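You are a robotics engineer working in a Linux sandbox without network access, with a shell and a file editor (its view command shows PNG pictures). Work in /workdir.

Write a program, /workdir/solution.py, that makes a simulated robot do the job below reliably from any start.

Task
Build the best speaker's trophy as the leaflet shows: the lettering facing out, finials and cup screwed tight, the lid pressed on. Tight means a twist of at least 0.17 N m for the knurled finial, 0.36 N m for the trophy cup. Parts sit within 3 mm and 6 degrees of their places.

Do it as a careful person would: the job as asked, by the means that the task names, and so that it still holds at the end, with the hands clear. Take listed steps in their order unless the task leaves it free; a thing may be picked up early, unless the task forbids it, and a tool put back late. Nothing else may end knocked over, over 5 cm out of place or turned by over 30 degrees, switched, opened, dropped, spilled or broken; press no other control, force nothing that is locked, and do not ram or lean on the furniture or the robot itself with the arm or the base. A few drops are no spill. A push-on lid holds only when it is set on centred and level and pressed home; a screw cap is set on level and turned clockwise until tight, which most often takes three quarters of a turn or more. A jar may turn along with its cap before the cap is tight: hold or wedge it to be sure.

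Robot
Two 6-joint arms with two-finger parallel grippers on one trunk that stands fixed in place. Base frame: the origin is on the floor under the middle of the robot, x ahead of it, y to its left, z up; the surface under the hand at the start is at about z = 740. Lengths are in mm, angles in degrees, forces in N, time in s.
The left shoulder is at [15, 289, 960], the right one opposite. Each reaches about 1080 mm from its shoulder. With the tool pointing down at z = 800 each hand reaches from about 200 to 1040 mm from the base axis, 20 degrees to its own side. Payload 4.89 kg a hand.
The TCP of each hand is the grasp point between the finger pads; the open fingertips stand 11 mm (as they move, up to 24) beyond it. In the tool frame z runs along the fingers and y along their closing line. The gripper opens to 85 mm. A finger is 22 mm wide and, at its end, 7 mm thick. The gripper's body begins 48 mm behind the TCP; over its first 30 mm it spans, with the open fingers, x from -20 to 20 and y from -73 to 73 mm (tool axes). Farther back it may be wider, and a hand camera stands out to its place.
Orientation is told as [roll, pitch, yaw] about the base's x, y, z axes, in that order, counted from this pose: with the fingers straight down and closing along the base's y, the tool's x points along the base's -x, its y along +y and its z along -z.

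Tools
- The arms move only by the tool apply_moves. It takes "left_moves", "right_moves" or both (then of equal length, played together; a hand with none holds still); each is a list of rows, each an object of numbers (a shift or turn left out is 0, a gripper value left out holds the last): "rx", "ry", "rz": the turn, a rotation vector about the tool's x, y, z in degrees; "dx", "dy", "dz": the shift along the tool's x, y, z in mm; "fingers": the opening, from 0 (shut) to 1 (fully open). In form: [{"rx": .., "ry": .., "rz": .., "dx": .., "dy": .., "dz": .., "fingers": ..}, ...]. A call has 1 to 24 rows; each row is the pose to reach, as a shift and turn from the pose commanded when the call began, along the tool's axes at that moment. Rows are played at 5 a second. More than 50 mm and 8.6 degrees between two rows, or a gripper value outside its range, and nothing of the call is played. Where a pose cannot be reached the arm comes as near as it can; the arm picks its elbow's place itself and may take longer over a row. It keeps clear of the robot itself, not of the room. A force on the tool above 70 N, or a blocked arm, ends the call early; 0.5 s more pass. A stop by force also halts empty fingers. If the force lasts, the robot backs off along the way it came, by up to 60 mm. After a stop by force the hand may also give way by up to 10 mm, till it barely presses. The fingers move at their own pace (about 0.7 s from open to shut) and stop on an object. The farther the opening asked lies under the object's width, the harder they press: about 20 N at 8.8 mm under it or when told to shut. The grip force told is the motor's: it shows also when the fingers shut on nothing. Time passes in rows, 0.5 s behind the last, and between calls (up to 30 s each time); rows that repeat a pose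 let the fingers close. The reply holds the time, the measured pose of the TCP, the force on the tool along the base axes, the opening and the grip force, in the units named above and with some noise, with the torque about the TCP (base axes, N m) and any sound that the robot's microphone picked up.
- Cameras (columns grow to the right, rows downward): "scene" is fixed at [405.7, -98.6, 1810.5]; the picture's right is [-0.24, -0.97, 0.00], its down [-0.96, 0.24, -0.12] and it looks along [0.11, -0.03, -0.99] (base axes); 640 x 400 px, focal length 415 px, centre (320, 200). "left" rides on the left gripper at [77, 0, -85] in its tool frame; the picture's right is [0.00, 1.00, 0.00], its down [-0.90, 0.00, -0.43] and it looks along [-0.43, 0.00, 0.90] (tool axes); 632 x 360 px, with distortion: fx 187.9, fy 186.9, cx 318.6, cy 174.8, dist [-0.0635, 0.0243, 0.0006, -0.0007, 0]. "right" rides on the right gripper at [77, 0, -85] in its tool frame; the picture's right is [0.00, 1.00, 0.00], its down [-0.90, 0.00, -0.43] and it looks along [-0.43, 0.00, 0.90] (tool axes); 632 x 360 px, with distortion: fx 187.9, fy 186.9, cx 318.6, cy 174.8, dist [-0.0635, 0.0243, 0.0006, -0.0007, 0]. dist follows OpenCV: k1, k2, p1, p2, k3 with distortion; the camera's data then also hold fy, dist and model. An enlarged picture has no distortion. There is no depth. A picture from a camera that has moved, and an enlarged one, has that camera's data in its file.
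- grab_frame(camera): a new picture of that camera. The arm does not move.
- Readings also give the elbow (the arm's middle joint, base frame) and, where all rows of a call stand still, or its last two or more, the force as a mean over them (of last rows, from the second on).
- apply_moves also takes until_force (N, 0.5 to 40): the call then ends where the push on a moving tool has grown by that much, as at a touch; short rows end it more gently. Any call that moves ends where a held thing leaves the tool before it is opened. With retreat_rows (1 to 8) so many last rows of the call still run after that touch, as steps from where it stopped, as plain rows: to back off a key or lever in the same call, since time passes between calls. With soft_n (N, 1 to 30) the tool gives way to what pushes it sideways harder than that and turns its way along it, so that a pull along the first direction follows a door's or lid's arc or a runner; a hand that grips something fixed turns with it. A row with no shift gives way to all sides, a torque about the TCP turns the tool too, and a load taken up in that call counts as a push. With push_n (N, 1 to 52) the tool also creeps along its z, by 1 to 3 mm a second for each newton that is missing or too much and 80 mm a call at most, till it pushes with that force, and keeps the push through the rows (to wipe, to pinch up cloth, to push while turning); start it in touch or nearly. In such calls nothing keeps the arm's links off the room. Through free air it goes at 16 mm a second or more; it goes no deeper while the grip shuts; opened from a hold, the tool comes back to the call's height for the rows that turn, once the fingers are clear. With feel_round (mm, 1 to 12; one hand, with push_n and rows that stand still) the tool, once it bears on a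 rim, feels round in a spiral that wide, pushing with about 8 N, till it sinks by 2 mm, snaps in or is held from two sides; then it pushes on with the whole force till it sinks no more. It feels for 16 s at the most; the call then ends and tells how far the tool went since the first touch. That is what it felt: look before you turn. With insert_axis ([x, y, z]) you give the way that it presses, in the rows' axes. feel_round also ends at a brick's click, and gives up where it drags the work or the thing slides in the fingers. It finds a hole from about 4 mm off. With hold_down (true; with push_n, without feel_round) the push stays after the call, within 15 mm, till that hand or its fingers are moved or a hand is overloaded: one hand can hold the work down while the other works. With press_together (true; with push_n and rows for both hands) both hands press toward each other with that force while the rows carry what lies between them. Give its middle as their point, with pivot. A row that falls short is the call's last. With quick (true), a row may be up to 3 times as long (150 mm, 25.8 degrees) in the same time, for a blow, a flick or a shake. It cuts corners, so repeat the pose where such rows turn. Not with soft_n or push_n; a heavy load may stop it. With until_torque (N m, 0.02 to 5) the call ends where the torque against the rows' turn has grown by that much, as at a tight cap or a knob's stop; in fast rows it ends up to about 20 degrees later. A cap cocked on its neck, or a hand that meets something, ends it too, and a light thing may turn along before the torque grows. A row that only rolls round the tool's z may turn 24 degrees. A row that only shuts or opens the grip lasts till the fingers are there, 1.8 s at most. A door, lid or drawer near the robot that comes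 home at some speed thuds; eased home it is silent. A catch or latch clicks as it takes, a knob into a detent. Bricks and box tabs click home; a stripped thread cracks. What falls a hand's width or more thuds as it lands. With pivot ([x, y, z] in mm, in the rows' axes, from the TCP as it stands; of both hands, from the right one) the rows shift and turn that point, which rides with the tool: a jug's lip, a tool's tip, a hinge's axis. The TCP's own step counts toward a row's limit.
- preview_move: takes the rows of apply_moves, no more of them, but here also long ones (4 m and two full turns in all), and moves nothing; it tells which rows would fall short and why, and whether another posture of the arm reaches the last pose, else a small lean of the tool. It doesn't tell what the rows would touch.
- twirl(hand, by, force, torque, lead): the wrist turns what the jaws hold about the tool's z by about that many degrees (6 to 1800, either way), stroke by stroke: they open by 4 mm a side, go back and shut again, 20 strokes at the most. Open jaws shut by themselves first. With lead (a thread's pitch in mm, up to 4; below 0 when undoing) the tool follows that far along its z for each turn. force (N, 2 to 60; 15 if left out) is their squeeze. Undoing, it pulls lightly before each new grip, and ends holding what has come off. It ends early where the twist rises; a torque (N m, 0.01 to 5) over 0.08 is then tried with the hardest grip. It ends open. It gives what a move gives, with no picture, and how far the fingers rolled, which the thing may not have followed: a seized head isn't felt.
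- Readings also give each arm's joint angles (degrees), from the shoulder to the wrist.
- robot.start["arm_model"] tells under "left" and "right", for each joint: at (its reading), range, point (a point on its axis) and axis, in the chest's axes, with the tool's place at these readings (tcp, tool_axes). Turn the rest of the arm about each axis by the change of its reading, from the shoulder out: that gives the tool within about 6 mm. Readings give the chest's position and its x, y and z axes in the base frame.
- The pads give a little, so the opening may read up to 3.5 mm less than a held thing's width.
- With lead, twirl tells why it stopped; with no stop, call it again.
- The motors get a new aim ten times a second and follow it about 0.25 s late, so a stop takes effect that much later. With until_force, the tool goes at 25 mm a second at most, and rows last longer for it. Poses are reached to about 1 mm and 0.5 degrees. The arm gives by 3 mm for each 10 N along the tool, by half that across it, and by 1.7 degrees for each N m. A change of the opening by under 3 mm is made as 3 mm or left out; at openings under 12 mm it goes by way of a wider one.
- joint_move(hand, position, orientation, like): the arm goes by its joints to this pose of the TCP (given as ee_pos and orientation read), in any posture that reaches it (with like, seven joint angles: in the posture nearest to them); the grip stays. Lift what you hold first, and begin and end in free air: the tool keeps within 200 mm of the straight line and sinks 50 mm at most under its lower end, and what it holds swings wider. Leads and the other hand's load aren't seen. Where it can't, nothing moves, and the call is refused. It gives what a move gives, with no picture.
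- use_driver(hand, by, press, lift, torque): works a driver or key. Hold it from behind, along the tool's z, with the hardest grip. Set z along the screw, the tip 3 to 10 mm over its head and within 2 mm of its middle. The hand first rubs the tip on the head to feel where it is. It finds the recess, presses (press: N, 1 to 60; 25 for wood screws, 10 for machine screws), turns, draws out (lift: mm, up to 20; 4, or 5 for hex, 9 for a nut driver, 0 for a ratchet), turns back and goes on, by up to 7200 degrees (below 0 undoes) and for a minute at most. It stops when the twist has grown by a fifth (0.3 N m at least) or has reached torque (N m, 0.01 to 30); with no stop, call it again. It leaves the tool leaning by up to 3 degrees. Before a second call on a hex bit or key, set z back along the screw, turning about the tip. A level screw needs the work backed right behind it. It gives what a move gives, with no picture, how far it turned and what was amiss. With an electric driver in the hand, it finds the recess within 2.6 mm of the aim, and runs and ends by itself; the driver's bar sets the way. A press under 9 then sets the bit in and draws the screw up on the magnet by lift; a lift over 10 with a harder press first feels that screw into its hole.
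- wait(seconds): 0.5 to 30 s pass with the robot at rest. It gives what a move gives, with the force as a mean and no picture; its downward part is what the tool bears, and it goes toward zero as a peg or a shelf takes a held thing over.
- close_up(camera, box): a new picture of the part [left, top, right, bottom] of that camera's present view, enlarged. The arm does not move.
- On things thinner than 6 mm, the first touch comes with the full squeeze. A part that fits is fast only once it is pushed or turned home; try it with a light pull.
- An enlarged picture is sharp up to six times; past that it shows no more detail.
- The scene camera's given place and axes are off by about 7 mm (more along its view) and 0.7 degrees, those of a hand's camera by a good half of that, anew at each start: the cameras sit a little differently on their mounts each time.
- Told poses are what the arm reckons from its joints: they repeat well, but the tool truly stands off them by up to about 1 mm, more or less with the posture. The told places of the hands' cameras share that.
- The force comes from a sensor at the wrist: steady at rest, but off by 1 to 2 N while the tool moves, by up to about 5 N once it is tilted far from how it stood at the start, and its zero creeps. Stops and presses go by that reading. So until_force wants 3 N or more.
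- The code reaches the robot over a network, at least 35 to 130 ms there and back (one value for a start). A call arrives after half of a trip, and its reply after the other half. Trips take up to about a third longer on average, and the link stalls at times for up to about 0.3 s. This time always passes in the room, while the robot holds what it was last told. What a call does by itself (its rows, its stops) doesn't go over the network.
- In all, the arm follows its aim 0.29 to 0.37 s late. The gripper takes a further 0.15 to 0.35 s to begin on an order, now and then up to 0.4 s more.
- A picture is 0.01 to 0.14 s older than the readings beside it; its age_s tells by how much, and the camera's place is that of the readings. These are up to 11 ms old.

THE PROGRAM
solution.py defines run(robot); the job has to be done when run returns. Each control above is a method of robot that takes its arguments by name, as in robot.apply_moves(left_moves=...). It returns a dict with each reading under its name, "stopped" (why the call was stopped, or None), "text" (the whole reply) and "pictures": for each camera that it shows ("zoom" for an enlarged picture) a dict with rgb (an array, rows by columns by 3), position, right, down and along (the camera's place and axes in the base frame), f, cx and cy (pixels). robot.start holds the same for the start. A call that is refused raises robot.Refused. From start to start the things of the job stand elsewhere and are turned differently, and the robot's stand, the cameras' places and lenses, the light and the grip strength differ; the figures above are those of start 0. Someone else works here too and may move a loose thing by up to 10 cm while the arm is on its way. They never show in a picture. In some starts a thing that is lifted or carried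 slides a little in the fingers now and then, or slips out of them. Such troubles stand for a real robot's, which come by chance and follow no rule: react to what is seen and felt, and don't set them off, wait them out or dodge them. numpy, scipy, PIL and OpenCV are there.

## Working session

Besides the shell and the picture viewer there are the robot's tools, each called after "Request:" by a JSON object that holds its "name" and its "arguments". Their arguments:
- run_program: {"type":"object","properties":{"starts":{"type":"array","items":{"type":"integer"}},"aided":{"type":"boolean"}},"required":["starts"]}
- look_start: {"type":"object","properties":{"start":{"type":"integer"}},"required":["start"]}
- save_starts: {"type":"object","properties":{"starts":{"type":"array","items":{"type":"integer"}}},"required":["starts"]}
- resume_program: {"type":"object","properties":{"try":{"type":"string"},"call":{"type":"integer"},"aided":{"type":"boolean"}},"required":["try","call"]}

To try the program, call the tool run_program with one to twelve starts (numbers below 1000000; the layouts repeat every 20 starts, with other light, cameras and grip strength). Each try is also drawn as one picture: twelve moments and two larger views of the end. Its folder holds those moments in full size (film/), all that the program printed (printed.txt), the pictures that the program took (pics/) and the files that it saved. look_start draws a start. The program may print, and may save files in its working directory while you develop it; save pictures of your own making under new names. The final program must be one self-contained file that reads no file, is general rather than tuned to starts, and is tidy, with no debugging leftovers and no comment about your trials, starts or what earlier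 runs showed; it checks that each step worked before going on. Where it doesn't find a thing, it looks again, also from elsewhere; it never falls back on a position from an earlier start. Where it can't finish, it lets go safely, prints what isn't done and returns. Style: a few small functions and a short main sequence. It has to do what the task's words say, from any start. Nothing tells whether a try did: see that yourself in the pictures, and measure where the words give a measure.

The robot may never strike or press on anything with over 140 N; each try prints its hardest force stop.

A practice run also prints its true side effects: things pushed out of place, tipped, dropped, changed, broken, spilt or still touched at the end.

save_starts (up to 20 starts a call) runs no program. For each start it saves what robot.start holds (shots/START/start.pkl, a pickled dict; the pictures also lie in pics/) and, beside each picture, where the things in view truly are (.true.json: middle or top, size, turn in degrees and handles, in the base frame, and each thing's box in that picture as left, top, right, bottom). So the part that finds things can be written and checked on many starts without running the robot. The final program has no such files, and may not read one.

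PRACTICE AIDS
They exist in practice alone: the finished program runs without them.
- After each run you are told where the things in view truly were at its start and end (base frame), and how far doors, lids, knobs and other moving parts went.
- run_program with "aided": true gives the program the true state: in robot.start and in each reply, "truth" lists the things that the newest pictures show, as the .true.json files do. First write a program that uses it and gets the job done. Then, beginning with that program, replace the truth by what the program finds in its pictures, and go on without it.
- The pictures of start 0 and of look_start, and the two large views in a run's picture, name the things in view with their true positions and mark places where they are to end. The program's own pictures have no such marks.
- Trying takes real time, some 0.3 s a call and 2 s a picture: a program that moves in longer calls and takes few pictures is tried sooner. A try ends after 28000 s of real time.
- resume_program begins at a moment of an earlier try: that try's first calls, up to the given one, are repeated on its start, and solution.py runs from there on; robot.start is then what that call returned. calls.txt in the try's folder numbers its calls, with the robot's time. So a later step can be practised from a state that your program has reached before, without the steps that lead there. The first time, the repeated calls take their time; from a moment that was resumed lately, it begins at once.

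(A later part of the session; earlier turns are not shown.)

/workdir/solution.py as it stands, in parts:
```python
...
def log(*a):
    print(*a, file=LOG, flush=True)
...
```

Request:
{"name": "run_program", "arguments": {"starts": [132,133,134,135,136,137,138,139,140,141], "aided": true}}

```text
start 132: the program ran to its end; ended at 790 s after 355 calls; force stops 0; side effects: none; picture: runs/027_start132/film.png
truly, at the start (base frame, mm): trophy base middle [526.0, -86.0, 806.0], turned -89.0 degrees; engraved plate middle [663.0, -63.0, 761.0], turned -116.0 degrees; speech bubble middle [627.0, -136.0, 771.0], turned -116.0 degrees; column foot middle [391.0, 9.0, 745.0], turned 98.0 degrees; trophy column middle [546.0, 70.0, 774.0], turned 124.0 degrees; column foot middle [419.0, -93.0, 745.0], turned -35.0 degrees; trophy column middle [566.0, 172.0, 774.0], turned -100.0 degrees; marble shelf middle [645.0, 190.0, 762.0], turned 86.0 degrees; short riser middle [559.0, -233.0, 751.0], turned 76.0 degrees; knurled finial middle [444.0, -301.0, 753.0], turned -15.0 degrees; knurled finial middle [583.0, -379.0, 753.0], turned 32.0 degrees; trophy cup middle [393.0, -219.0, 769.0], turned 117.0 degrees; trophy lid middle [689.0, -248.0, 769.0], turned 77.0 degrees; leaflet middle [849.0, -213.0, 873.0], turned -86.0 degrees; plate holder middle [649.0, -91.0, 748.0], turned -116.0 degrees
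truly, at the end (base frame, mm): trophy base middle [526.0, -86.0, 806.0], turned -89.0 degrees; engraved plate middle [493.0, -86.0, 788.0], turned -89.0 degrees; speech bubble middle [538.0, -86.0, 783.0], turned 92.0 degrees; column foot middle [391.0, 9.0, 745.0], turned 98.0 degrees; trophy column middle [546.0, 70.0, 774.0], turned 124.0 degrees; column foot middle [419.0, -93.0, 745.0], turned -35.0 degrees; trophy column middle [566.0, 172.0, 774.0], turned -100.0 degrees; marble shelf middle [645.0, 190.0, 762.0], turned 86.0 degrees; short riser middle [559.0, -233.0, 751.0], turned 76.0 degrees; knurled finial middle [444.0, -301.0, 753.0], turned -15.0 degrees; knurled finial middle [583.0, -379.0, 753.0], turned 32.0 degrees; trophy cup middle [350.0, -200.0, 769.0], turned 30.0 degrees; trophy lid middle [689.0, -248.0, 769.0], turned 77.0 degrees; plate holder middle [649.0, -91.0, 748.0], turned -116.0 degrees
Trouble with the plate: forced drop.
MOUNTED plate
Trouble with the bubble: forced drop.
MOUNTED bubble
Trouble with the cup: the cup is not where it was.
Trouble with the cup: forced drop.
REGRIPPED cup

start 133: the program ran to its end; ended at 1140 s after 476 calls; force stops 0; side effects: none; picture: runs/027_start133/film.png
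truly, at the start (base frame, mm): trophy base middle [562.0, -127.0, 806.0], turned 90.0 degrees; engraved plate middle [697.0, -82.0, 761.0], turned -86.0 degrees; speech bubble middle [703.0, -163.0, 771.0], turned -86.0 degrees; column foot middle [521.0, -262.0, 745.0], turned -93.0 degrees; trophy column middle [415.0, -114.0, 774.0], turned 161.0 degrees; column foot middle [543.0, 98.0, 745.0], turned -151.0 degrees; trophy column middle [498.0, 200.0, 774.0], turned 148.0 degrees; marble shelf middle [702.0, 97.0, 762.0], turned -106.0 degrees; short riser middle [504.0, -373.0, 751.0], turned -135.0 degrees; knurled finial middle [470.0, -274.0, 753.0], turned 176.0 degrees; knurled finial middle [473.0, -89.0, 753.0], turned -73.0 degrees; trophy cup middle [597.0, -393.0, 769.0], turned -159.0 degrees; trophy lid middle [667.0, -300.0, 769.0], turned 155.0 degrees; plate holder middle [699.0, -113.0, 748.0], turned -86.0 degrees; leaflet middle [871.0, -110.0, 873.0], turned -93.0 degrees
truly, at the end (base frame, mm): trophy base middle [562.0, -127.0, 806.0], turned 90.0 degrees; engraved plate middle [595.0, -126.0, 788.0], turned 91.0 degrees; speech bubble middle [745.0, -144.0, 744.0], turned -18.0 degrees; column foot middle [521.0, -262.0, 745.0], turned -93.0 degrees; trophy column middle [415.0, -114.0, 774.0], turned 161.0 degrees; column foot middle [543.0, 98.0, 745.0], turned -151.0 degrees; trophy column middle [498.0, 200.0, 774.0], turned 148.0 degrees; marble shelf middle [702.0, 97.0, 762.0], turned -106.0 degrees; short riser middle [504.0, -373.0, 751.0], turned -135.0 degrees; knurled finial middle [470.0, -274.0, 753.0], turned 176.0 degrees; knurled finial middle [473.0, -89.0, 753.0], turned -73.0 degrees; trophy cup middle [620.0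, -441.0, 769.0], turned 150.0 degrees; trophy lid middle [667.0, -300.0, 769.0], turned 155.0 degrees; plate holder middle [700.0, -113.0, 748.0], turned -85.0 degrees; leaflet middle [871.0, -110.0, 873.0], turned -93.0 degrees
Trouble with the plate: forced drop.
Trouble with the plate: the fingers missed the plate.
MOUNTED plate
Trouble with the bubble: forced drop.
Trouble with the bubble: the bubble cannot be gripped where it is.
Trouble with the bubble: the bubble cannot be gripped where it is.
Trouble with the bubble: the bubble cannot be gripped where it is.
Trouble with the bubble: the bubble cannot be gripped where it is.
Trouble with the bubble: the bubble cannot be gripped where it is.
Trouble with the bubble: the bubble cannot be gripped where it is.
Trouble with the bubble: the bubble cannot be gripped where it is.
FAILED bubble the bubble could not be mounted
Trouble with the cup: forced drop.
REGRIPPED cup

start 134: the program ran to its end; ended at 1252 s after 516 calls; force stops 0; side effects: none; picture: runs/027_start134/film.png
truly, at the start (base frame, mm): trophy base middle [499.0, -75.0, 806.0], turned -37.0 degrees; engraved plate middle [646.0, -77.0, 761.0], turned -95.0 degrees; speech bubble middle [638.0, -159.0, 771.0], turned -95.0 degrees; column foot middle [564.0, 66.0, 745.0], turned 17.0 degrees; trophy column middle [601.0, 207.0, 774.0], turned 149.0 degrees; column foot middle [421.0, 144.0, 745.0], turned -131.0 degrees; trophy column middle [348.0, -3.0, 774.0], turned 95.0 degrees; marble shelf middle [691.0, 92.0, 762.0], turned 89.0 degrees; short riser middle [468.0, -217.0, 751.0], turned 164.0 degrees; knurled finial middle [723.0, -311.0, 753.0], turned -123.0 degrees; knurled finial middle [607.0,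 -226.0, 753.0], turned -73.0 degrees; trophy cup middle [424.0, -343.0, 769.0], turned -60.0 degrees; trophy lid middle [617.0, -328.0, 769.0], turned 2.0 degrees; plate holder middle [643.0, -109.0, 748.0], turned -95.0 degrees; leaflet middle [858.0, -24.0, 873.0], turned -87.0 degrees
truly, at the end (base frame, mm): trophy base middle [499.0, -75.0, 806.0], turned -37.0 degrees; engraved plate middle [479.0, -101.0, 788.0], turned -37.0 degrees; speech bubble middle [693.0, -137.0, 744.0], turned -167.0 degrees; column foot middle [564.0, 66.0, 745.0], turned 17.0 degrees; trophy column middle [601.0, 207.0, 774.0], turned 149.0 degrees; column foot middle [421.0, 144.0, 745.0], turned -131.0 degrees; trophy column middle [348.0, -3.0, 774.0], turned 95.0 degrees; marble shelf middle [691.0, 92.0, 762.0], turned 89.0 degrees; short riser middle [468.0, -217.0, 751.0], turned 164.0 degrees; knurled finial middle [723.0, -311.0, 753.0], turned -123.0 degrees; knurled finial middle [607.0, -226.0, 753.0], turned -73.0 degrees; trophy cup middle [320.0, -171.0, 769.0], turned 6.0 degrees; trophy lid middle [617.0, -328.0, 769.0], turned 2.0 degrees; plate holder middle [641.0, -109.0, 748.0], turned -96.0 degrees
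Trouble with the plate: forced drop.
MOUNTED plate
Trouble with the bubble: forced drop.
Trouble with the bubble: the hand met something on its way down to the bubble.
Trouble with the bubble: the hand met something on its way down to the bubble.
Trouble with the bubble: the hand met something on its way down to the bubble.
Trouble with the bubble: the hand met something on its way down to the bubble.
Trouble with the bubble: the hand met something on its way down to the bubble.
Trouble with the bubble: the hand met something on its way down to the bubble.
Trouble with the bubble: the hand met something on its way down to the bubble.
FAILED bubble the bubble could not be mounted
Trouble with the cup: forced drop.
REGRIPPED cup

start 135: the program ran to its end; ended at 751 s after 360 calls; force stops 0; side effects: none; picture: runs/027_start135/film.png
truly, at the start (base frame, mm): trophy base middle [567.0, -94.0, 806.0], turned -93.0 degrees; engraved plate middle [711.0, -43.0, 761.0], turned -81.0 degrees; speech bubble middle [723.0, -124.0, 771.0], turned -81.0 degrees; column foot middle [402.0, -149.0, 745.0], turned 173.0 degrees; trophy column middle [520.0, -247.0, 774.0], turned -138.0 degrees; column foot middle [466.0, -1.0, 745.0], turned 109.0 degrees; trophy column middle [399.0, 148.0, 774.0], turned 78.0 degrees; marble shelf middle [697.0, 114.0, 762.0], turned -97.0 degrees; short riser middle [366.0, -349.0, 751.0], turned -173.0 degrees; knurled finial middle [439.0, -320.0, 753.0], turned -129.0 degrees; knurled finial middle [687.0, -225.0, 753.0], turned -154.0 degrees; trophy cup middle [606.0, -294.0, 769.0], turned 56.0 degrees; trophy lid middle [622.0, -428.0, 769.0], turned -65.0 degrees; plate holder middle [716.0,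 -74.0, 748.0], turned -81.0 degrees; leaflet middle [872.0, -107.0, 873.0], turned -90.0 degrees
truly, at the end (base frame, mm): trophy base middle [567.0, -94.0, 806.0], turned -93.0 degrees; engraved plate middle [534.0, -91.0, 788.0], turned -93.0 degrees; speech bubble middle [579.0, -94.0, 783.0], turned -94.0 degrees; column foot middle [402.0, -149.0, 745.0], turned 173.0 degrees; trophy column middle [520.0, -247.0, 774.0], turned -138.0 degrees; column foot middle [466.0, -1.0, 745.0], turned 109.0 degrees; trophy column middle [399.0, 148.0, 774.0], turned 78.0 degrees; marble shelf middle [697.0, 114.0, 762.0], turned -97.0 degrees; short riser middle [366.0, -349.0, 751.0], turned -173.0 degrees; knurled finial middle [439.0, -320.0, 753.0], turned -129.0 degrees; knurled finial middle [687.0, -225.0, 753.0], turned -154.0 degrees; trophy cup middle [471.0, -440.0, 769.0], turned 150.0 degrees; trophy lid middle [623.0, -430.0, 769.0], turned -66.0 degrees
Trouble with the plate: forced drop.
MOUNTED plate
Trouble with the bubble: forced drop.
MOUNTED bubble
Trouble with the cup: forced drop.
REGRIPPED cup

start 136: the program ran to its end; ended at 1034 s after 417 calls; force stops 0; side effects: none; picture: runs/027_start136/film.png
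truly, at the start (base frame, mm): trophy base middle [593.0, -85.0, 806.0], turned -91.0 degrees; engraved plate middle [689.0, -32.0, 761.0], turned -92.0 degrees; speech bubble middle [686.0, -114.0, 771.0], turned -92.0 degrees; column foot middle [445.0, 127.0, 745.0], turned -107.0 degrees; trophy column middle [384.0, 39.0, 774.0], turned 53.0 degrees; column foot middle [504.0, 57.0, 745.0], turned -69.0 degrees; trophy column middle [633.0, 82.0, 774.0], turned 176.0 degrees; marble shelf middle [744.0, 128.0, 762.0], turned 166.0 degrees; short riser middle [569.0, -345.0, 751.0], turned 117.0 degrees; knurled finial middle [621.0, -290.0, 753.0], turned -156.0 degrees; knurled finial middle [363.0, -129.0, 753.0], turned -43.0 degrees; trophy cup middle [418.0, -45.0, 769.0], turned 52.0 degrees; trophy lid middle [578.0, -223.0, 769.0], turned -90.0 degrees; leaflet middle [845.0, -164.0, 873.0], turned -95.0 degrees; plate holder middle [688.0, -64.0, 748.0], turned -92.0 degrees
truly, at the end (base frame, mm): trophy base middle [593.0, -85.0, 806.0], turned -91.0 degrees; engraved plate middle [560.0, -84.0, 788.0], turned -90.0 degrees; speech bubble middle [738.0, -3.0, 748.0], turned -88.0 degrees; column foot middle [445.0, 127.0, 745.0], turned -107.0 degrees; trophy column middle [384.0, 39.0, 774.0], turned 53.0 degrees; column foot middle [504.0, 57.0, 745.0], turned -69.0 degrees; trophy column middle [633.0, 82.0, 774.0], turned 176.0 degrees; marble shelf middle [744.0, 128.0, 762.0], turned 166.0 degrees; short riser middle [569.0, -345.0, 751.0], turned 117.0 degrees; knurled finial middle [621.0, -290.0, 753.0], turned -156.0 degrees; knurled finial middle [363.0, -129.0, 753.0], turned -43.0 degrees; trophy cup middle [440.0, -229.0,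 769.0], turned 0.0 degrees; trophy lid middle [578.0, -223.0, 769.0], turned -90.0 degrees; plate holder middle [689.0, -64.0, 748.0], turned -90.0 degrees; leaflet middle [845.0, -164.0, 873.0], turned -95.0 degrees
Trouble with the plate: forced drop.
MOUNTED plate
Trouble with the bubble: forced drop.
Trouble with the bubble: the hand met something on its way down to the bubble.
Trouble with the bubble: the hand met something on its way down to the bubble.
Trouble with the bubble: the hand met something on its way down to the bubble.
Trouble with the bubble: the hand met something on its way down to the bubble.
Trouble with the bubble: the bubble cannot be gripped where it is.
Trouble with the bubble: the bubble cannot be gripped where it is.
Trouble with the bubble: the bubble cannot be gripped where it is.
FAILED bubble the bubble could not be mounted
Trouble with the cup: forced drop.
REGRIPPED cup

start 137: the program ran to its end; ended at 1145 s after 502 calls; force stops 0; side effects: none; picture: runs/027_start137/film.png
truly, at the start (base frame, mm): trophy base middle [599.0, -141.0, 806.0], turned -97.0 degrees; engraved plate middle [698.0, -53.0, 761.0], turned -84.0 degrees; speech bubble middle [707.0, -135.0, 771.0], turned -84.0 degrees; column foot middle [679.0, 35.0, 745.0], turned 94.0 degrees; trophy column middle [466.0, -227.0, 774.0], turned -159.0 degrees; column foot middle [454.0, 35.0, 745.0], turned 22.0 degrees; trophy column middle [611.0, 15.0, 774.0], turned -20.0 degrees; marble shelf middle [802.0, 123.0, 762.0], turned -178.0 degrees; short riser middle [722.0, -294.0, 751.0], turned 82.0 degrees; knurled finial middle [453.0, -100.0, 753.0], turned -125.0 degrees; knurled finial middle [667.0, -391.0, 753.0],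 turned -150.0 degrees; trophy cup middle [528.0, -314.0, 769.0], turned -151.0 degrees; trophy lid middle [511.0, -438.0, 769.0], turned -44.0 degrees; plate holder middle [701.0, -85.0, 748.0], turned -84.0 degrees
truly, at the end (base frame, mm): trophy base middle [599.0, -141.0, 806.0], turned -97.0 degrees; engraved plate middle [567.0, -138.0, 788.0], turned -97.0 degrees; speech bubble middle [611.0, -143.0, 783.0], turned 83.0 degrees; column foot middle [679.0, 35.0, 745.0], turned 94.0 degrees; trophy column middle [466.0, -227.0, 774.0], turned -159.0 degrees; column foot middle [454.0, 35.0, 745.0], turned 22.0 degrees; trophy column middle [611.0, 15.0, 774.0], turned -20.0 degrees; marble shelf middle [802.0, 123.0, 762.0], turned -178.0 degrees; short riser middle [722.0, -294.0, 751.0], turned 82.0 degrees; knurled finial middle [453.0, -100.0, 753.0], turned -125.0 degrees; knurled finial middle [667.0, -391.0, 753.0], turned -150.0 degrees; trophy cup middle [319.0, -170.0, 769.0], turned -150.0 degrees; trophy lid middle [511.0, -438.0, 769.0], turned -44.0 degrees; plate holder middle [700.0, -85.0, 748.0], turned -84.0 degrees
Trouble with the plate: forced drop.
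MOUNTED plate
Trouble with the bubble: forced drop.
Trouble with the bubble: the hand met something on its way down to the bubble.
Trouble with the bubble: the hand met something on its way down to the bubble.
Trouble with the bubble: the hand met something on its way down to the bubble.
Trouble with the bubble: the hand met something on its way down to the bubble.
Trouble with the bubble: the hand met something on its way down to the bubble.
Trouble with the bubble: the hand met something on its way down to the bubble.
MOUNTED bubble
Trouble with the cup: forced drop.
REGRIPPED cup

start 138: the program ran to its end; ended at 577 s after 294 calls; force stops 0; side effects: none; picture: runs/027_start138/film.png
truly, at the start (base frame, mm): trophy base middle [547.0, -118.0, 806.0], turned 119.0 degrees; engraved plate middle [726.0, -34.0, 761.0], turned -95.0 degrees; speech bubble middle [719.0, -116.0, 771.0], turned -95.0 degrees; column foot middle [650.0, 103.0, 745.0], turned 92.0 degrees; trophy column middle [423.0, -131.0, 774.0], turned -115.0 degrees; column foot middle [496.0, 116.0, 745.0], turned -138.0 degrees; trophy column middle [394.0, 150.0, 774.0], turned 102.0 degrees; marble shelf middle [643.0, 216.0, 762.0], turned 5.0 degrees; short riser middle [669.0, -258.0, 751.0], turned -12.0 degrees; knurled finial middle [459.0, 47.0, 753.0], turned 103.0 degrees; knurled finial middle [319.0, -344.0, 753.0], turned -18.0 degrees; trophy cup middle [578.0, -352.0, 769.0], turned -108.0 degrees; trophy lid middle [665.0, -367.0, 769.0], turned -180.0 degrees; leaflet middle [870.0, -95.0, 873.0], turned -91.0 degrees; plate holder middle [723.0, -66.0, 748.0], turned -95.0 degrees
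truly, at the end (base frame, mm): trophy base middle [547.0, -118.0, 806.0], turned 119.0 degrees; engraved plate middle [577.0, -102.0, 788.0], turned 119.0 degrees; speech bubble middle [537.0, -123.0, 783.0], turned -61.0 degrees; column foot middle [650.0, 103.0, 745.0], turned 92.0 degrees; trophy column middle [423.0, -131.0, 774.0], turned -115.0 degrees; column foot middle [496.0, 116.0, 745.0], turned -138.0 degrees; trophy column middle [394.0, 150.0, 774.0], turned 102.0 degrees; marble shelf middle [643.0, 216.0, 762.0], turned 5.0 degrees; short riser middle [669.0, -258.0, 751.0], turned -12.0 degrees; knurled finial middle [459.0, 47.0, 753.0], turned 103.0 degrees; knurled finial middle [319.0, -344.0, 753.0], turned -18.0 degrees; trophy cup middle [531.0, -350.0, 769.0], turned 0.0 degrees; trophy lid middle [665.0, -367.0, 769.0], turned -180.0 degrees; plate holder middle [723.0, -66.0, 748.0], turned -95.0 degrees; leaflet middle [870.0, -95.0, 873.0], turned -91.0 degrees
Trouble with the plate: forced drop.
MOUNTED plate
Trouble with the bubble: forced drop.
MOUNTED bubble
Trouble with the cup: forced drop.
REGRIPPED cup

start 139: the program ran to its end; ended at 929 s after 447 calls; force stops 0; side effects: none; picture: runs/027_start139/film.png
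truly, at the start (base frame, mm): trophy base middle [447.0, -74.0, 806.0], turned 62.0 degrees; engraved plate middle [688.0, -132.0, 761.0], turned -91.0 degrees; speech bubble middle [686.0, -214.0, 771.0], turned -91.0 degrees; column foot middle [531.0, 88.0, 745.0], turned -34.0 degrees; trophy column middle [620.0, -254.0, 774.0], turned 14.0 degrees; column foot middle [403.0, 208.0, 745.0], turned -164.0 degrees; trophy column middle [569.0, -92.0, 774.0], turned -37.0 degrees; marble shelf middle [643.0, 222.0, 762.0], turned -79.0 degrees; short riser middle [288.0, -276.0, 751.0], turned 131.0 degrees; knurled finial middle [565.0, -441.0, 753.0], turned 68.0 degrees; knurled finial middle [572.0, -181.0, 753.0], turned 72.0 degrees; trophy cup middle [522.0, -322.0, 769.0], turned -171.0 degrees; trophy lid middle [652.0, -389.0, 769.0], turned -5.0 degrees; leaflet middle [852.0, -79.0, 873.0], turned -85.0 degrees; plate holder middle [687.0, -164.0, 748.0], turned -91.0 degrees
truly, at the end (base frame, mm): trophy base middle [447.0, -74.0, 806.0], turned 62.0 degrees; engraved plate middle [476.0, -90.0, 788.0], turned 61.0 degrees; speech bubble middle [437.0, -68.0, 783.0], turned 61.0 degrees; column foot middle [531.0, 88.0, 745.0], turned -34.0 degrees; trophy column middle [620.0, -254.0, 774.0], turned 14.0 degrees; column foot middle [403.0, 208.0, 745.0], turned -164.0 degrees; trophy column middle [569.0, -92.0, 774.0], turned -37.0 degrees; marble shelf middle [643.0, 222.0, 762.0], turned -79.0 degrees; short riser middle [288.0, -276.0, 751.0], turned 131.0 degrees; knurled finial middle [565.0, -441.0, 753.0], turned 68.0 degrees; knurled finial middle [572.0, -181.0, 753.0], turned 72.0 degrees; trophy cup middle [470.0, -351.0,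 769.0], turned -169.0 degrees; trophy lid middle [652.0, -389.0, 769.0], turned -5.0 degrees; plate holder middle [687.0, -164.0, 748.0], turned -91.0 degrees
Trouble with the plate: forced drop.
Trouble with the plate: the fingers missed the plate.
MOUNTED plate
Trouble with the bubble: forced drop.
MOUNTED bubble
Trouble with the cup: forced drop.
REGRIPPED cup

start 140: the program ran to its end; ended at 1986 s after 754 calls; force stops 0; side effects: none; picture: runs/027_start140/film.png
truly, at the start (base frame, mm): trophy base middle [630.0, -147.0, 806.0], turned -80.0 degrees; engraved plate middle [754.0, -151.0, 761.0], turned -85.0 degrees; speech bubble middle [761.0, -232.0, 771.0], turned -85.0 degrees; column foot middle [454.0, -45.0, 745.0], turned 59.0 degrees; trophy column middle [458.0, 41.0, 774.0], turned 145.0 degrees; column foot middle [470.0, -154.0, 745.0], turned 67.0 degrees; trophy column middle [591.0, 126.0, 774.0], turned 146.0 degrees; marble shelf middle [721.0, 67.0, 762.0], turned 122.0 degrees; short riser middle [650.0, -295.0, 751.0], turned -70.0 degrees; knurled finial middle [677.0, -385.0, 753.0], turned -76.0 degrees; knurled finial middle [498.0, -415.0, 753.0], turned 44.0 degrees; trophy cup middle [624.0, -507.0, 769.0], turned -18.0 degrees; trophy lid middle [562.0, -312.0, 769.0], turned 46.0 degrees; plate holder middle [757.0, -183.0, 748.0], turned -85.0 degrees
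truly, at the end (base frame, mm): trophy base middle [630.0, -147.0, 806.0], turned -80.0 degrees; engraved plate middle [720.0, -232.0, 742.0], turned -83.0 degrees; speech bubble middle [802.0, -134.0, 752.0], turned -84.0 degrees; column foot middle [454.0, -45.0, 745.0], turned 59.0 degrees; trophy column middle [458.0, 41.0, 774.0], turned 145.0 degrees; column foot middle [470.0, -154.0, 745.0], turned 67.0 degrees; trophy column middle [591.0, 126.0, 774.0], turned 146.0 degrees; marble shelf middle [721.0, 67.0, 762.0], turned 122.0 degrees; short riser middle [650.0, -295.0, 751.0], turned -70.0 degrees; knurled finial middle [677.0, -385.0, 753.0], turned -76.0 degrees; knurled finial middle [498.0, -415.0, 753.0], turned 44.0 degrees; trophy cup middle [411.0, -320.0, 769.0], turned -120.0 degrees; trophy lid middle [562.0, -312.0, 769.0], turned 46.0 degrees
Trouble with the plate: forced drop.
Trouble with the plate: the hand met something on its way down to the plate.
Trouble with the plate: the hand met something on its way down to the plate.
Trouble with the plate: the hand met something on its way down to the plate.
Trouble with the plate: the hand met something on its way down to the plate.
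Trouble with the plate: the plate cannot be gripped where it is.
Trouble with the plate: the plate cannot be gripped where it is.
Trouble with the plate: the arm did not get through: stopped in row 12 (right hand): the arm was blocked (upper arm on something outside); the commanded pose is now the measured one.
FAILED plate the plate could not be mounted
Trouble with the bubble: forced drop.
Trouble with the bubble: the hand met something on its way down to the bubble.
Trouble with the bubble: the arm did not get through: stopped in row 10 (right hand): the arm was blocked (upper arm on something outside); the commanded pose is now the measured one.
Trouble with the bubble: the hand met something on its way down to the bubble.
Trouble with the bubble: the bubble is not where it was.
Trouble with the bubble: the hand met something on its way down to the bubble.
Trouble with the bubble: the arm did not get through: None.
Trouble with the bubble: the hand met something on its way down to the bubble.
FAILED bubble the bubble could not be mounted
Trouble with the cup: forced drop.
Trouble with the cup: the arm did not get through: stopped in row 13 (right hand): the arm was blocked; the commanded pose is now the measured one.
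Trouble with the cup: the arm did not get through: None.
Trouble with the cup: the arm did not get through: stopped in row 13 (right hand): the arm was blocked; the commanded pose is now the measured one.
Trouble with the cup: the arm did not get through: stopped in row 13 (right hand): the arm was blocked; the commanded pose is now the measured one.
Trouble with the cup: the arm did not get through: stopped in row 13 (right hand): the arm was blocked; the commanded pose is now the measured one.
Trouble with the cup: the arm did not get through: stopped in row 2 (right hand): the arm was blocked; the commanded pose is now the measured one.
Trouble with the cup: the arm did not get through: stopped in row 13 (right hand): the arm was blocked; the commanded pose is now the measured one.
FAILED cup the cup could not be mounted

start 141: the program ran to its end; ended at 678 s after 323 calls; force stops 0; side effects: none; picture: runs/027_start141/film.png
truly, at the start (base frame, mm): trophy base middle [555.0, -111.0, 806.0], turned 117.0 degrees; engraved plate middle [677.0, -71.0, 761.0], turned -85.0 degrees; speech bubble middle [684.0, -152.0, 771.0], turned -85.0 degrees; column foot middle [467.0, 105.0, 745.0], turned -85.0 degrees; trophy column middle [422.0, 2.0, 774.0], turned 146.0 degrees; column foot middle [568.0, 73.0, 745.0], turned -77.0 degrees; trophy column middle [430.0, -229.0, 774.0], turned -8.0 degrees; marble shelf middle [722.0, 74.0, 762.0], turned -92.0 degrees; short riser middle [595.0, -325.0, 751.0], turned 54.0 degrees; knurled finial middle [540.0, -382.0, 753.0], turned -16.0 degrees; knurled finial middle [702.0, -242.0, 753.0], turned 84.0 degrees; trophy cup middle [356.0, -151.0, 769.0], turned 160.0 degrees; trophy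 lid middle [664.0, -307.0, 769.0], turned -176.0 degrees; plate holder middle [680.0, -102.0, 748.0], turned -85.0 degrees; leaflet middle [875.0, -77.0, 873.0], turned -92.0 degrees
truly, at the end (base frame, mm): trophy base middle [555.0, -111.0, 806.0], turned 117.0 degrees; engraved plate middle [585.0, -96.0, 788.0], turned 117.0 degrees; speech bubble middle [544.0, -116.0, 783.0], turned -63.0 degrees; column foot middle [467.0, 105.0, 745.0], turned -85.0 degrees; trophy column middle [422.0, 2.0, 774.0], turned 146.0 degrees; column foot middle [568.0, 73.0, 745.0], turned -77.0 degrees; trophy column middle [430.0, -229.0, 774.0], turned -8.0 degrees; marble shelf middle [722.0, 74.0, 762.0], turned -92.0 degrees; short riser middle [595.0, -325.0, 751.0], turned 54.0 degrees; knurled finial middle [540.0, -382.0, 753.0], turned -16.0 degrees; knurled finial middle [702.0, -242.0, 753.0], turned 84.0 degrees; trophy cup middle [321.0, 160.0, 769.0], turned -120.0 degrees; trophy lid middle [664.0, -307.0, 769.0], turned -176.0 degrees
Trouble with the plate: forced drop.
MOUNTED plate
Trouble with the bubble: forced drop.
MOUNTED bubble
Trouble with the cup: forced drop.
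REGRIPPED cup
```

```bash
cd /workdir; cp keep/plain024.py solution.py; cat > dev/rec.sh <<'EOF'
#!/bin/bash
# recovery digest
for d in "$@"; do echo "== $d"; grep -E '=====|# tumbled|#> take|# set_down|TROUBLE in (take|pick|set_down|recover|put)|SLID|lettered|# lower' $d/log.txt | sed -E "s/array//g; s/ +/ /g; s/'(engraved|speech|trophy|knurled|short|column|marble) /'/g; s/\.0//g; s/ from \[[^]]*\]//; s/# TROUBLE in/!!/; s/^ #>? //" | cut -c1-${W:-150}; done
EOF
chmod +x dev/rec.sh; dev/rec.sh runs/027_start13[2-4] | grep -v "^lower -\?0\.[0-9]"
```

```text
== runs/027_start132
===== plate (0, -33, 31)
lettered_pose (([ 0., 0., -0.]), 'top', ([-0., 0., 1.]), 'front', ([-0.9, 0.4, -0. ]))
take ('plate', ([662.1, -62.5, 760.6]), 'span 4', 'slant 0')
tumbled 28 plate -0.21 [652.2 -34.7 755.5] tilt 13 []
tumbled 31 plate 0.75 [654.4 16. 756.6] tilt 0 [('plate', [655, 16, 757], 0)]
lettered_pose (([-0., -0., 0.]), 'top', ([-0., 0., 1.]), 'front', ([-0.9, 0.4, -0. ]))
take ('plate', ([654.4, 16. , 756.6]), 'span 4', 'slant 0')
===== bubble (0, 12, 16)
take ('bubble', ([ 626.5, -136.4, 770.6]), 'span 8', 'slant 0')
tumbled 56 bubble 0.82 [ 675.5 -186.8 743.6] tilt 90 [('bubble', [676, -187, 744], 90)]
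take ('bubble', ([ 676.2, -187.2, 743.6]), 'span 44', 'slant 90')
set_down [336.5 136.62 743.57 29.58 110.4 110.4 ]
tumbled 63 bubble 0.79 [349.4 159.6 743.6] tilt 90 [('bubble', [350, 159, 744], 90)]
take ('bubble', ([349.8, 159.9, 743.6]), 'span 44', 'slant 45')
set_down [350. 160. 739.57 0. 0. -30. ]
tumbled 70 bubble 0.74 [349.7 159.4 766.6] tilt 0 [('bubble', [350, 160, 767], 0)]
take ('bubble', ([350.2, 160.3, 766.6]), 'span 8', 'slant 0')
===== cup (0, 12, 140)
take ('cup', ([ 392.6, -218. , 768.6]), 'span 53', 'slant 0')
 !! take the cup is not where it was
tumbled 87 cup 0.73 [ 492.5 -214.8 768.6] tilt 0 [('cup', [493, -215, 769], 0)]
take ('cup', ([ 492.5, -214.8, 768.6]), 'span 53', 'slant 0')
tumbled 104 cup 0.77 [ 447.2 -242.1 763.1] tilt 75 [('cup', [448, -242, 763], 74)]
take ('cup', ([ 447.2, -242.1, 763.1]), 'span 70', 'slant 45')
lower 1.1
set_down [ 350. -200. 739.57 -0. -0. -90. ]
tumbled 110 cup 0.79 [ 350.4 -201.5 768.6] tilt 0 [('cup', [351, -202, 769], 0)]
take ('cup', ([ 350.4, -201.5, 768.6]), 'span 53', 'slant 0')
lower 0
set_down [ 350. -200. 739.57 -0. -0. -150. ]
== runs/027_start133
===== plate (0, -33, 31)
lettered_pose (([-0., 0., 0.]), 'top', ([-0., 0., 1.]), 'front', ([-1. , -0.1, -0. ]))
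take ('plate', ([697. , -79.8, 760.8]), 'span 4', 'slant 0')
tumbled 28 plate 0.64 [740.8 -93.5 740.7] tilt 94 [('plate', [742, -95, 742], 90)]
lettered_pose (([-0., -0., 0.]), 'top', ([ 1. , 0. , -0.1]), 'front', ([ 0.1, -0. , 1. ]))
take ('plate', ([740.3, -93.3, 740.7]), 'span 70', 'slant 90')
 !! take the fingers missed the plate
tumbled 39 plate 0.61 [741.9 -83.1 741.8] tilt 90 [('plate', [743, -84, 742], 90)]
lettered_pose (([180., 0., 0.]), 'top', ([ 1., -0., -0.]), 'front', ([0., 0., 1.]))
take ('plate', ([742.9, -82.5, 741.8]), 'span 70', 'slant 90')
45 SLID plate 0.85 d [ 1.6 0. -3.4] yaw -125.4 rot 0.7
lower -3.3
set_down [365.28 61.5 741.76 -80.93 46.72 -46.72]
lettered_pose (([ 0., -0., -0.]), 'top', ([ 0.9, 0.5, -0. ]), 'front', ([ 0., -0., 1.]))
take ('plate', ([377.6, 68.7, 741.8]), 'span 70', 'slant 45')
set_down [380. 70. 739.76 0. 0. -60. ]
lettered_pose (([ 0., -0., -0.]), 'top', ([-0., -0., 1.]), 'front', ([-0.9, -0.5, -0. ]))
take ('plate', ([379.4, 70.2, 756.8]), 'span 4', 'slant 0')
===== bubble (0, 12, 16)
take ('bubble', ([ 705.3, -161.7, 770.8]), 'span 8', 'slant 0')
tumbled 72 bubble 0.86 [ 745.1 -141.5 743.7] tilt 90 [('bubble', [745, -144, 744], 90)]
 !! pick the bubble cannot be gripped where it is
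tumbled 82 bubble 0.86 [ 745.1 -141.4 743.7] tilt 90 [('bubble', [745, -144, 744], 90)]
 !! pick the bubble cannot be gripped where it is
tumbled 92 bubble 0.86 [ 745.1 -141.5 743.8] tilt 90 [('bubble', [745, -144, 744], 90)]
 !! pick the bubble cannot be gripped where it is
tumbled 102 bubble 0.87 [ 745.1 -141.7 743.7] tilt 90 [('bubble', [745, -144, 744], 90)]
 !! pick the bubble cannot be gripped where it is
tumbled 112 bubble 0.86 [ 745. -141.7 743.7] tilt 90 [('bubble', [745, -144, 744], 90)]
 !! pick the bubble cannot be gripped where it is
tumbled 122 bubble 0.86 [ 745.2 -141.5 743.7] tilt 90 [('bubble', [745, -144, 744], 90)]
 !! pick the bubble cannot be gripped where it is
tumbled 132 bubble 0.86 [ 745. -141.6 743.7] tilt 90 [('bubble', [745, -144, 744], 90)]
 !! pick the bubble cannot be gripped where it is
===== cup (0, 12, 140)
take ('cup', ([ 598.8, -390.7, 768.8]), 'span 53', 'slant 0')
tumbled 150 cup 0.72 [ 468. -582.1 763.2] tilt 74 [('cup', [466, -583, 763], 74)]
take ('cup', ([ 468. , -582.1, 763.2]), 'span 58', 'slant 45')
set_down [ 620. -440. 739.76 0. 0. 120. ]
tumbled 156 cup 0.78 [ 621.4 -439.2 768.7] tilt 0 [('cup', [620, -441, 769], 0)]
take ('cup', ([ 621.4, -439.2, 768.7]), 'span 53', 'slant 0')
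lower 0
set_down [ 620. -440. 739.76 0. 0. 150. ]
== runs/027_start134
===== plate (0, -33, 31)
lettered_pose (([-0., -0., -0.]), 'top', ([-0., 0., 1.]), 'front', ([-1. , 0.1, -0. ]))
take ('plate', ([645.4, -76.8, 761.2]), 'span 4', 'slant 0')
tumbled 28 plate 0.82 [643.7 -75.9 760.3] tilt 12 [('plate', [643, -76, 761], 11)]
lettered_pose (([ -0., 0., 180.]), 'top', ([-0.2, 0. , 1. ]), 'front', ([-1. , 0.1, -0.2]))
take ('plate', ([644. , -75.7, 760.3]), 'span 4', 'slant 30')
lower -1
set_down [ 350. -170. 740.24 -0. -0. -150. ]
lettered_pose (([ 0., -0., 0.]), 'top', ([-0., 0., 1.]), 'front', ([-0.5, 0.9, -0. ]))
take ('plate', ([ 350. , -168.6, 757.2]), 'span 4', 'slant 0')
===== bubble (0, 12, 16)
take ('bubble', ([ 638.8, -158.5, 771.2]), 'span 8', 'slant 0')
tumbled 57 bubble -0.75 [638.2 -64. 765. ] tilt 160 []
tumbled 60 bubble 0.85 [ 692.7 -137.4 744.3] tilt 90 [('bubble', [693, -137, 744], 90)]
take ('bubble', ([ 692.5, -137.6, 744.2]), 'span 44', 'slant 45')
 !! take the hand met something on its way down to the bubble
tumbled 71 bubble 0.86 [ 692.7 -137.5 744.3] tilt 90 [('bubble', [693, -137, 744], 90)]
take ('bubble', ([ 692.6, -137.5, 744.3]), 'span 44', 'slant 45')
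 !! take the hand met something on its way down to the bubble
tumbled 82 bubble -0.73 [638.3 -62.9 766.5] tilt 161 []
tumbled 85 bubble 0.86 [ 692.6 -137.4 744.3] tilt 90 [('bubble', [693, -137, 744], 90)]
take ('bubble', ([ 692.6, -137.7, 744.3]), 'span 44', 'slant 45')
 !! take the hand met something on its way down to the bubble
tumbled 96 bubble -0.73 [637.4 -63.3 765.6] tilt 159 []
tumbled 99 bubble 0.85 [ 692.6 -137.5 744.2] tilt 90 [('bubble', [693, -137, 744], 90)]
take ('bubble', ([ 692.8, -137.7, 744.2]), 'span 44', 'slant 45')
 !! take the hand met something on its way down to the bubble
tumbled 110 bubble -0.84 [643.4 -54.5 765.3] tilt 159 []
tumbled 113 bubble 0.86 [ 692.7 -137.5 744.2] tilt 90 [('bubble', [693, -137, 744], 90)]
take ('bubble', ([ 692.7, -137.5, 744.2]), 'span 44', 'slant 45')
 !! take the hand met something on its way down to the bubble
tumbled 124 bubble -0.70 [639. -57. 771.1] tilt 153 []
tumbled 127 bubble 0.85 [ 692.6 -137.4 744.2] tilt 90 [('bubble', [693, -137, 744], 90)]
take ('bubble', ([ 692.6, -137.6, 744.2]), 'span 44', 'slant 45')
 !! take the hand met something on its way down to the bubble
tumbled 138 bubble -0.72 [638.2 -60.8 771. ] tilt 149 []
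tumbled 141 bubble 0.84 [ 692.4 -137.5 744.3] tilt 90 [('bubble', [693, -137, 744], 90)]
take ('bubble', ([ 692.5, -137.5, 744.3]), 'span 44', 'slant 45')
 !! take the hand met something on its way down to the bubble
===== cup (0, 12, 140)
take ('cup', ([ 423.3, -343.1, 769.2]), 'span 53', 'slant 0')
tumbled 160 cup 0.80 [ 243.9 -357.7 763.4] tilt 75 [('cup', [244, -358, 763], 74)]
take ('cup', ([ 243.9, -357.7, 763.4]), 'span 58', 'slant 30')
lower 0
set_down [ 320. -170. 740.24 0. 0. 30. ]
tumbled 166 cup 0.80 [ 320.5 -171.1 769.2] tilt 0 [('cup', [321, -171, 769], 0)]
take ('cup', ([ 320.5, -171.1, 769.2]), 'span 53', 'slant 0')
set_down [ 320. -170. 740.24 0. 0. 0. ]
```

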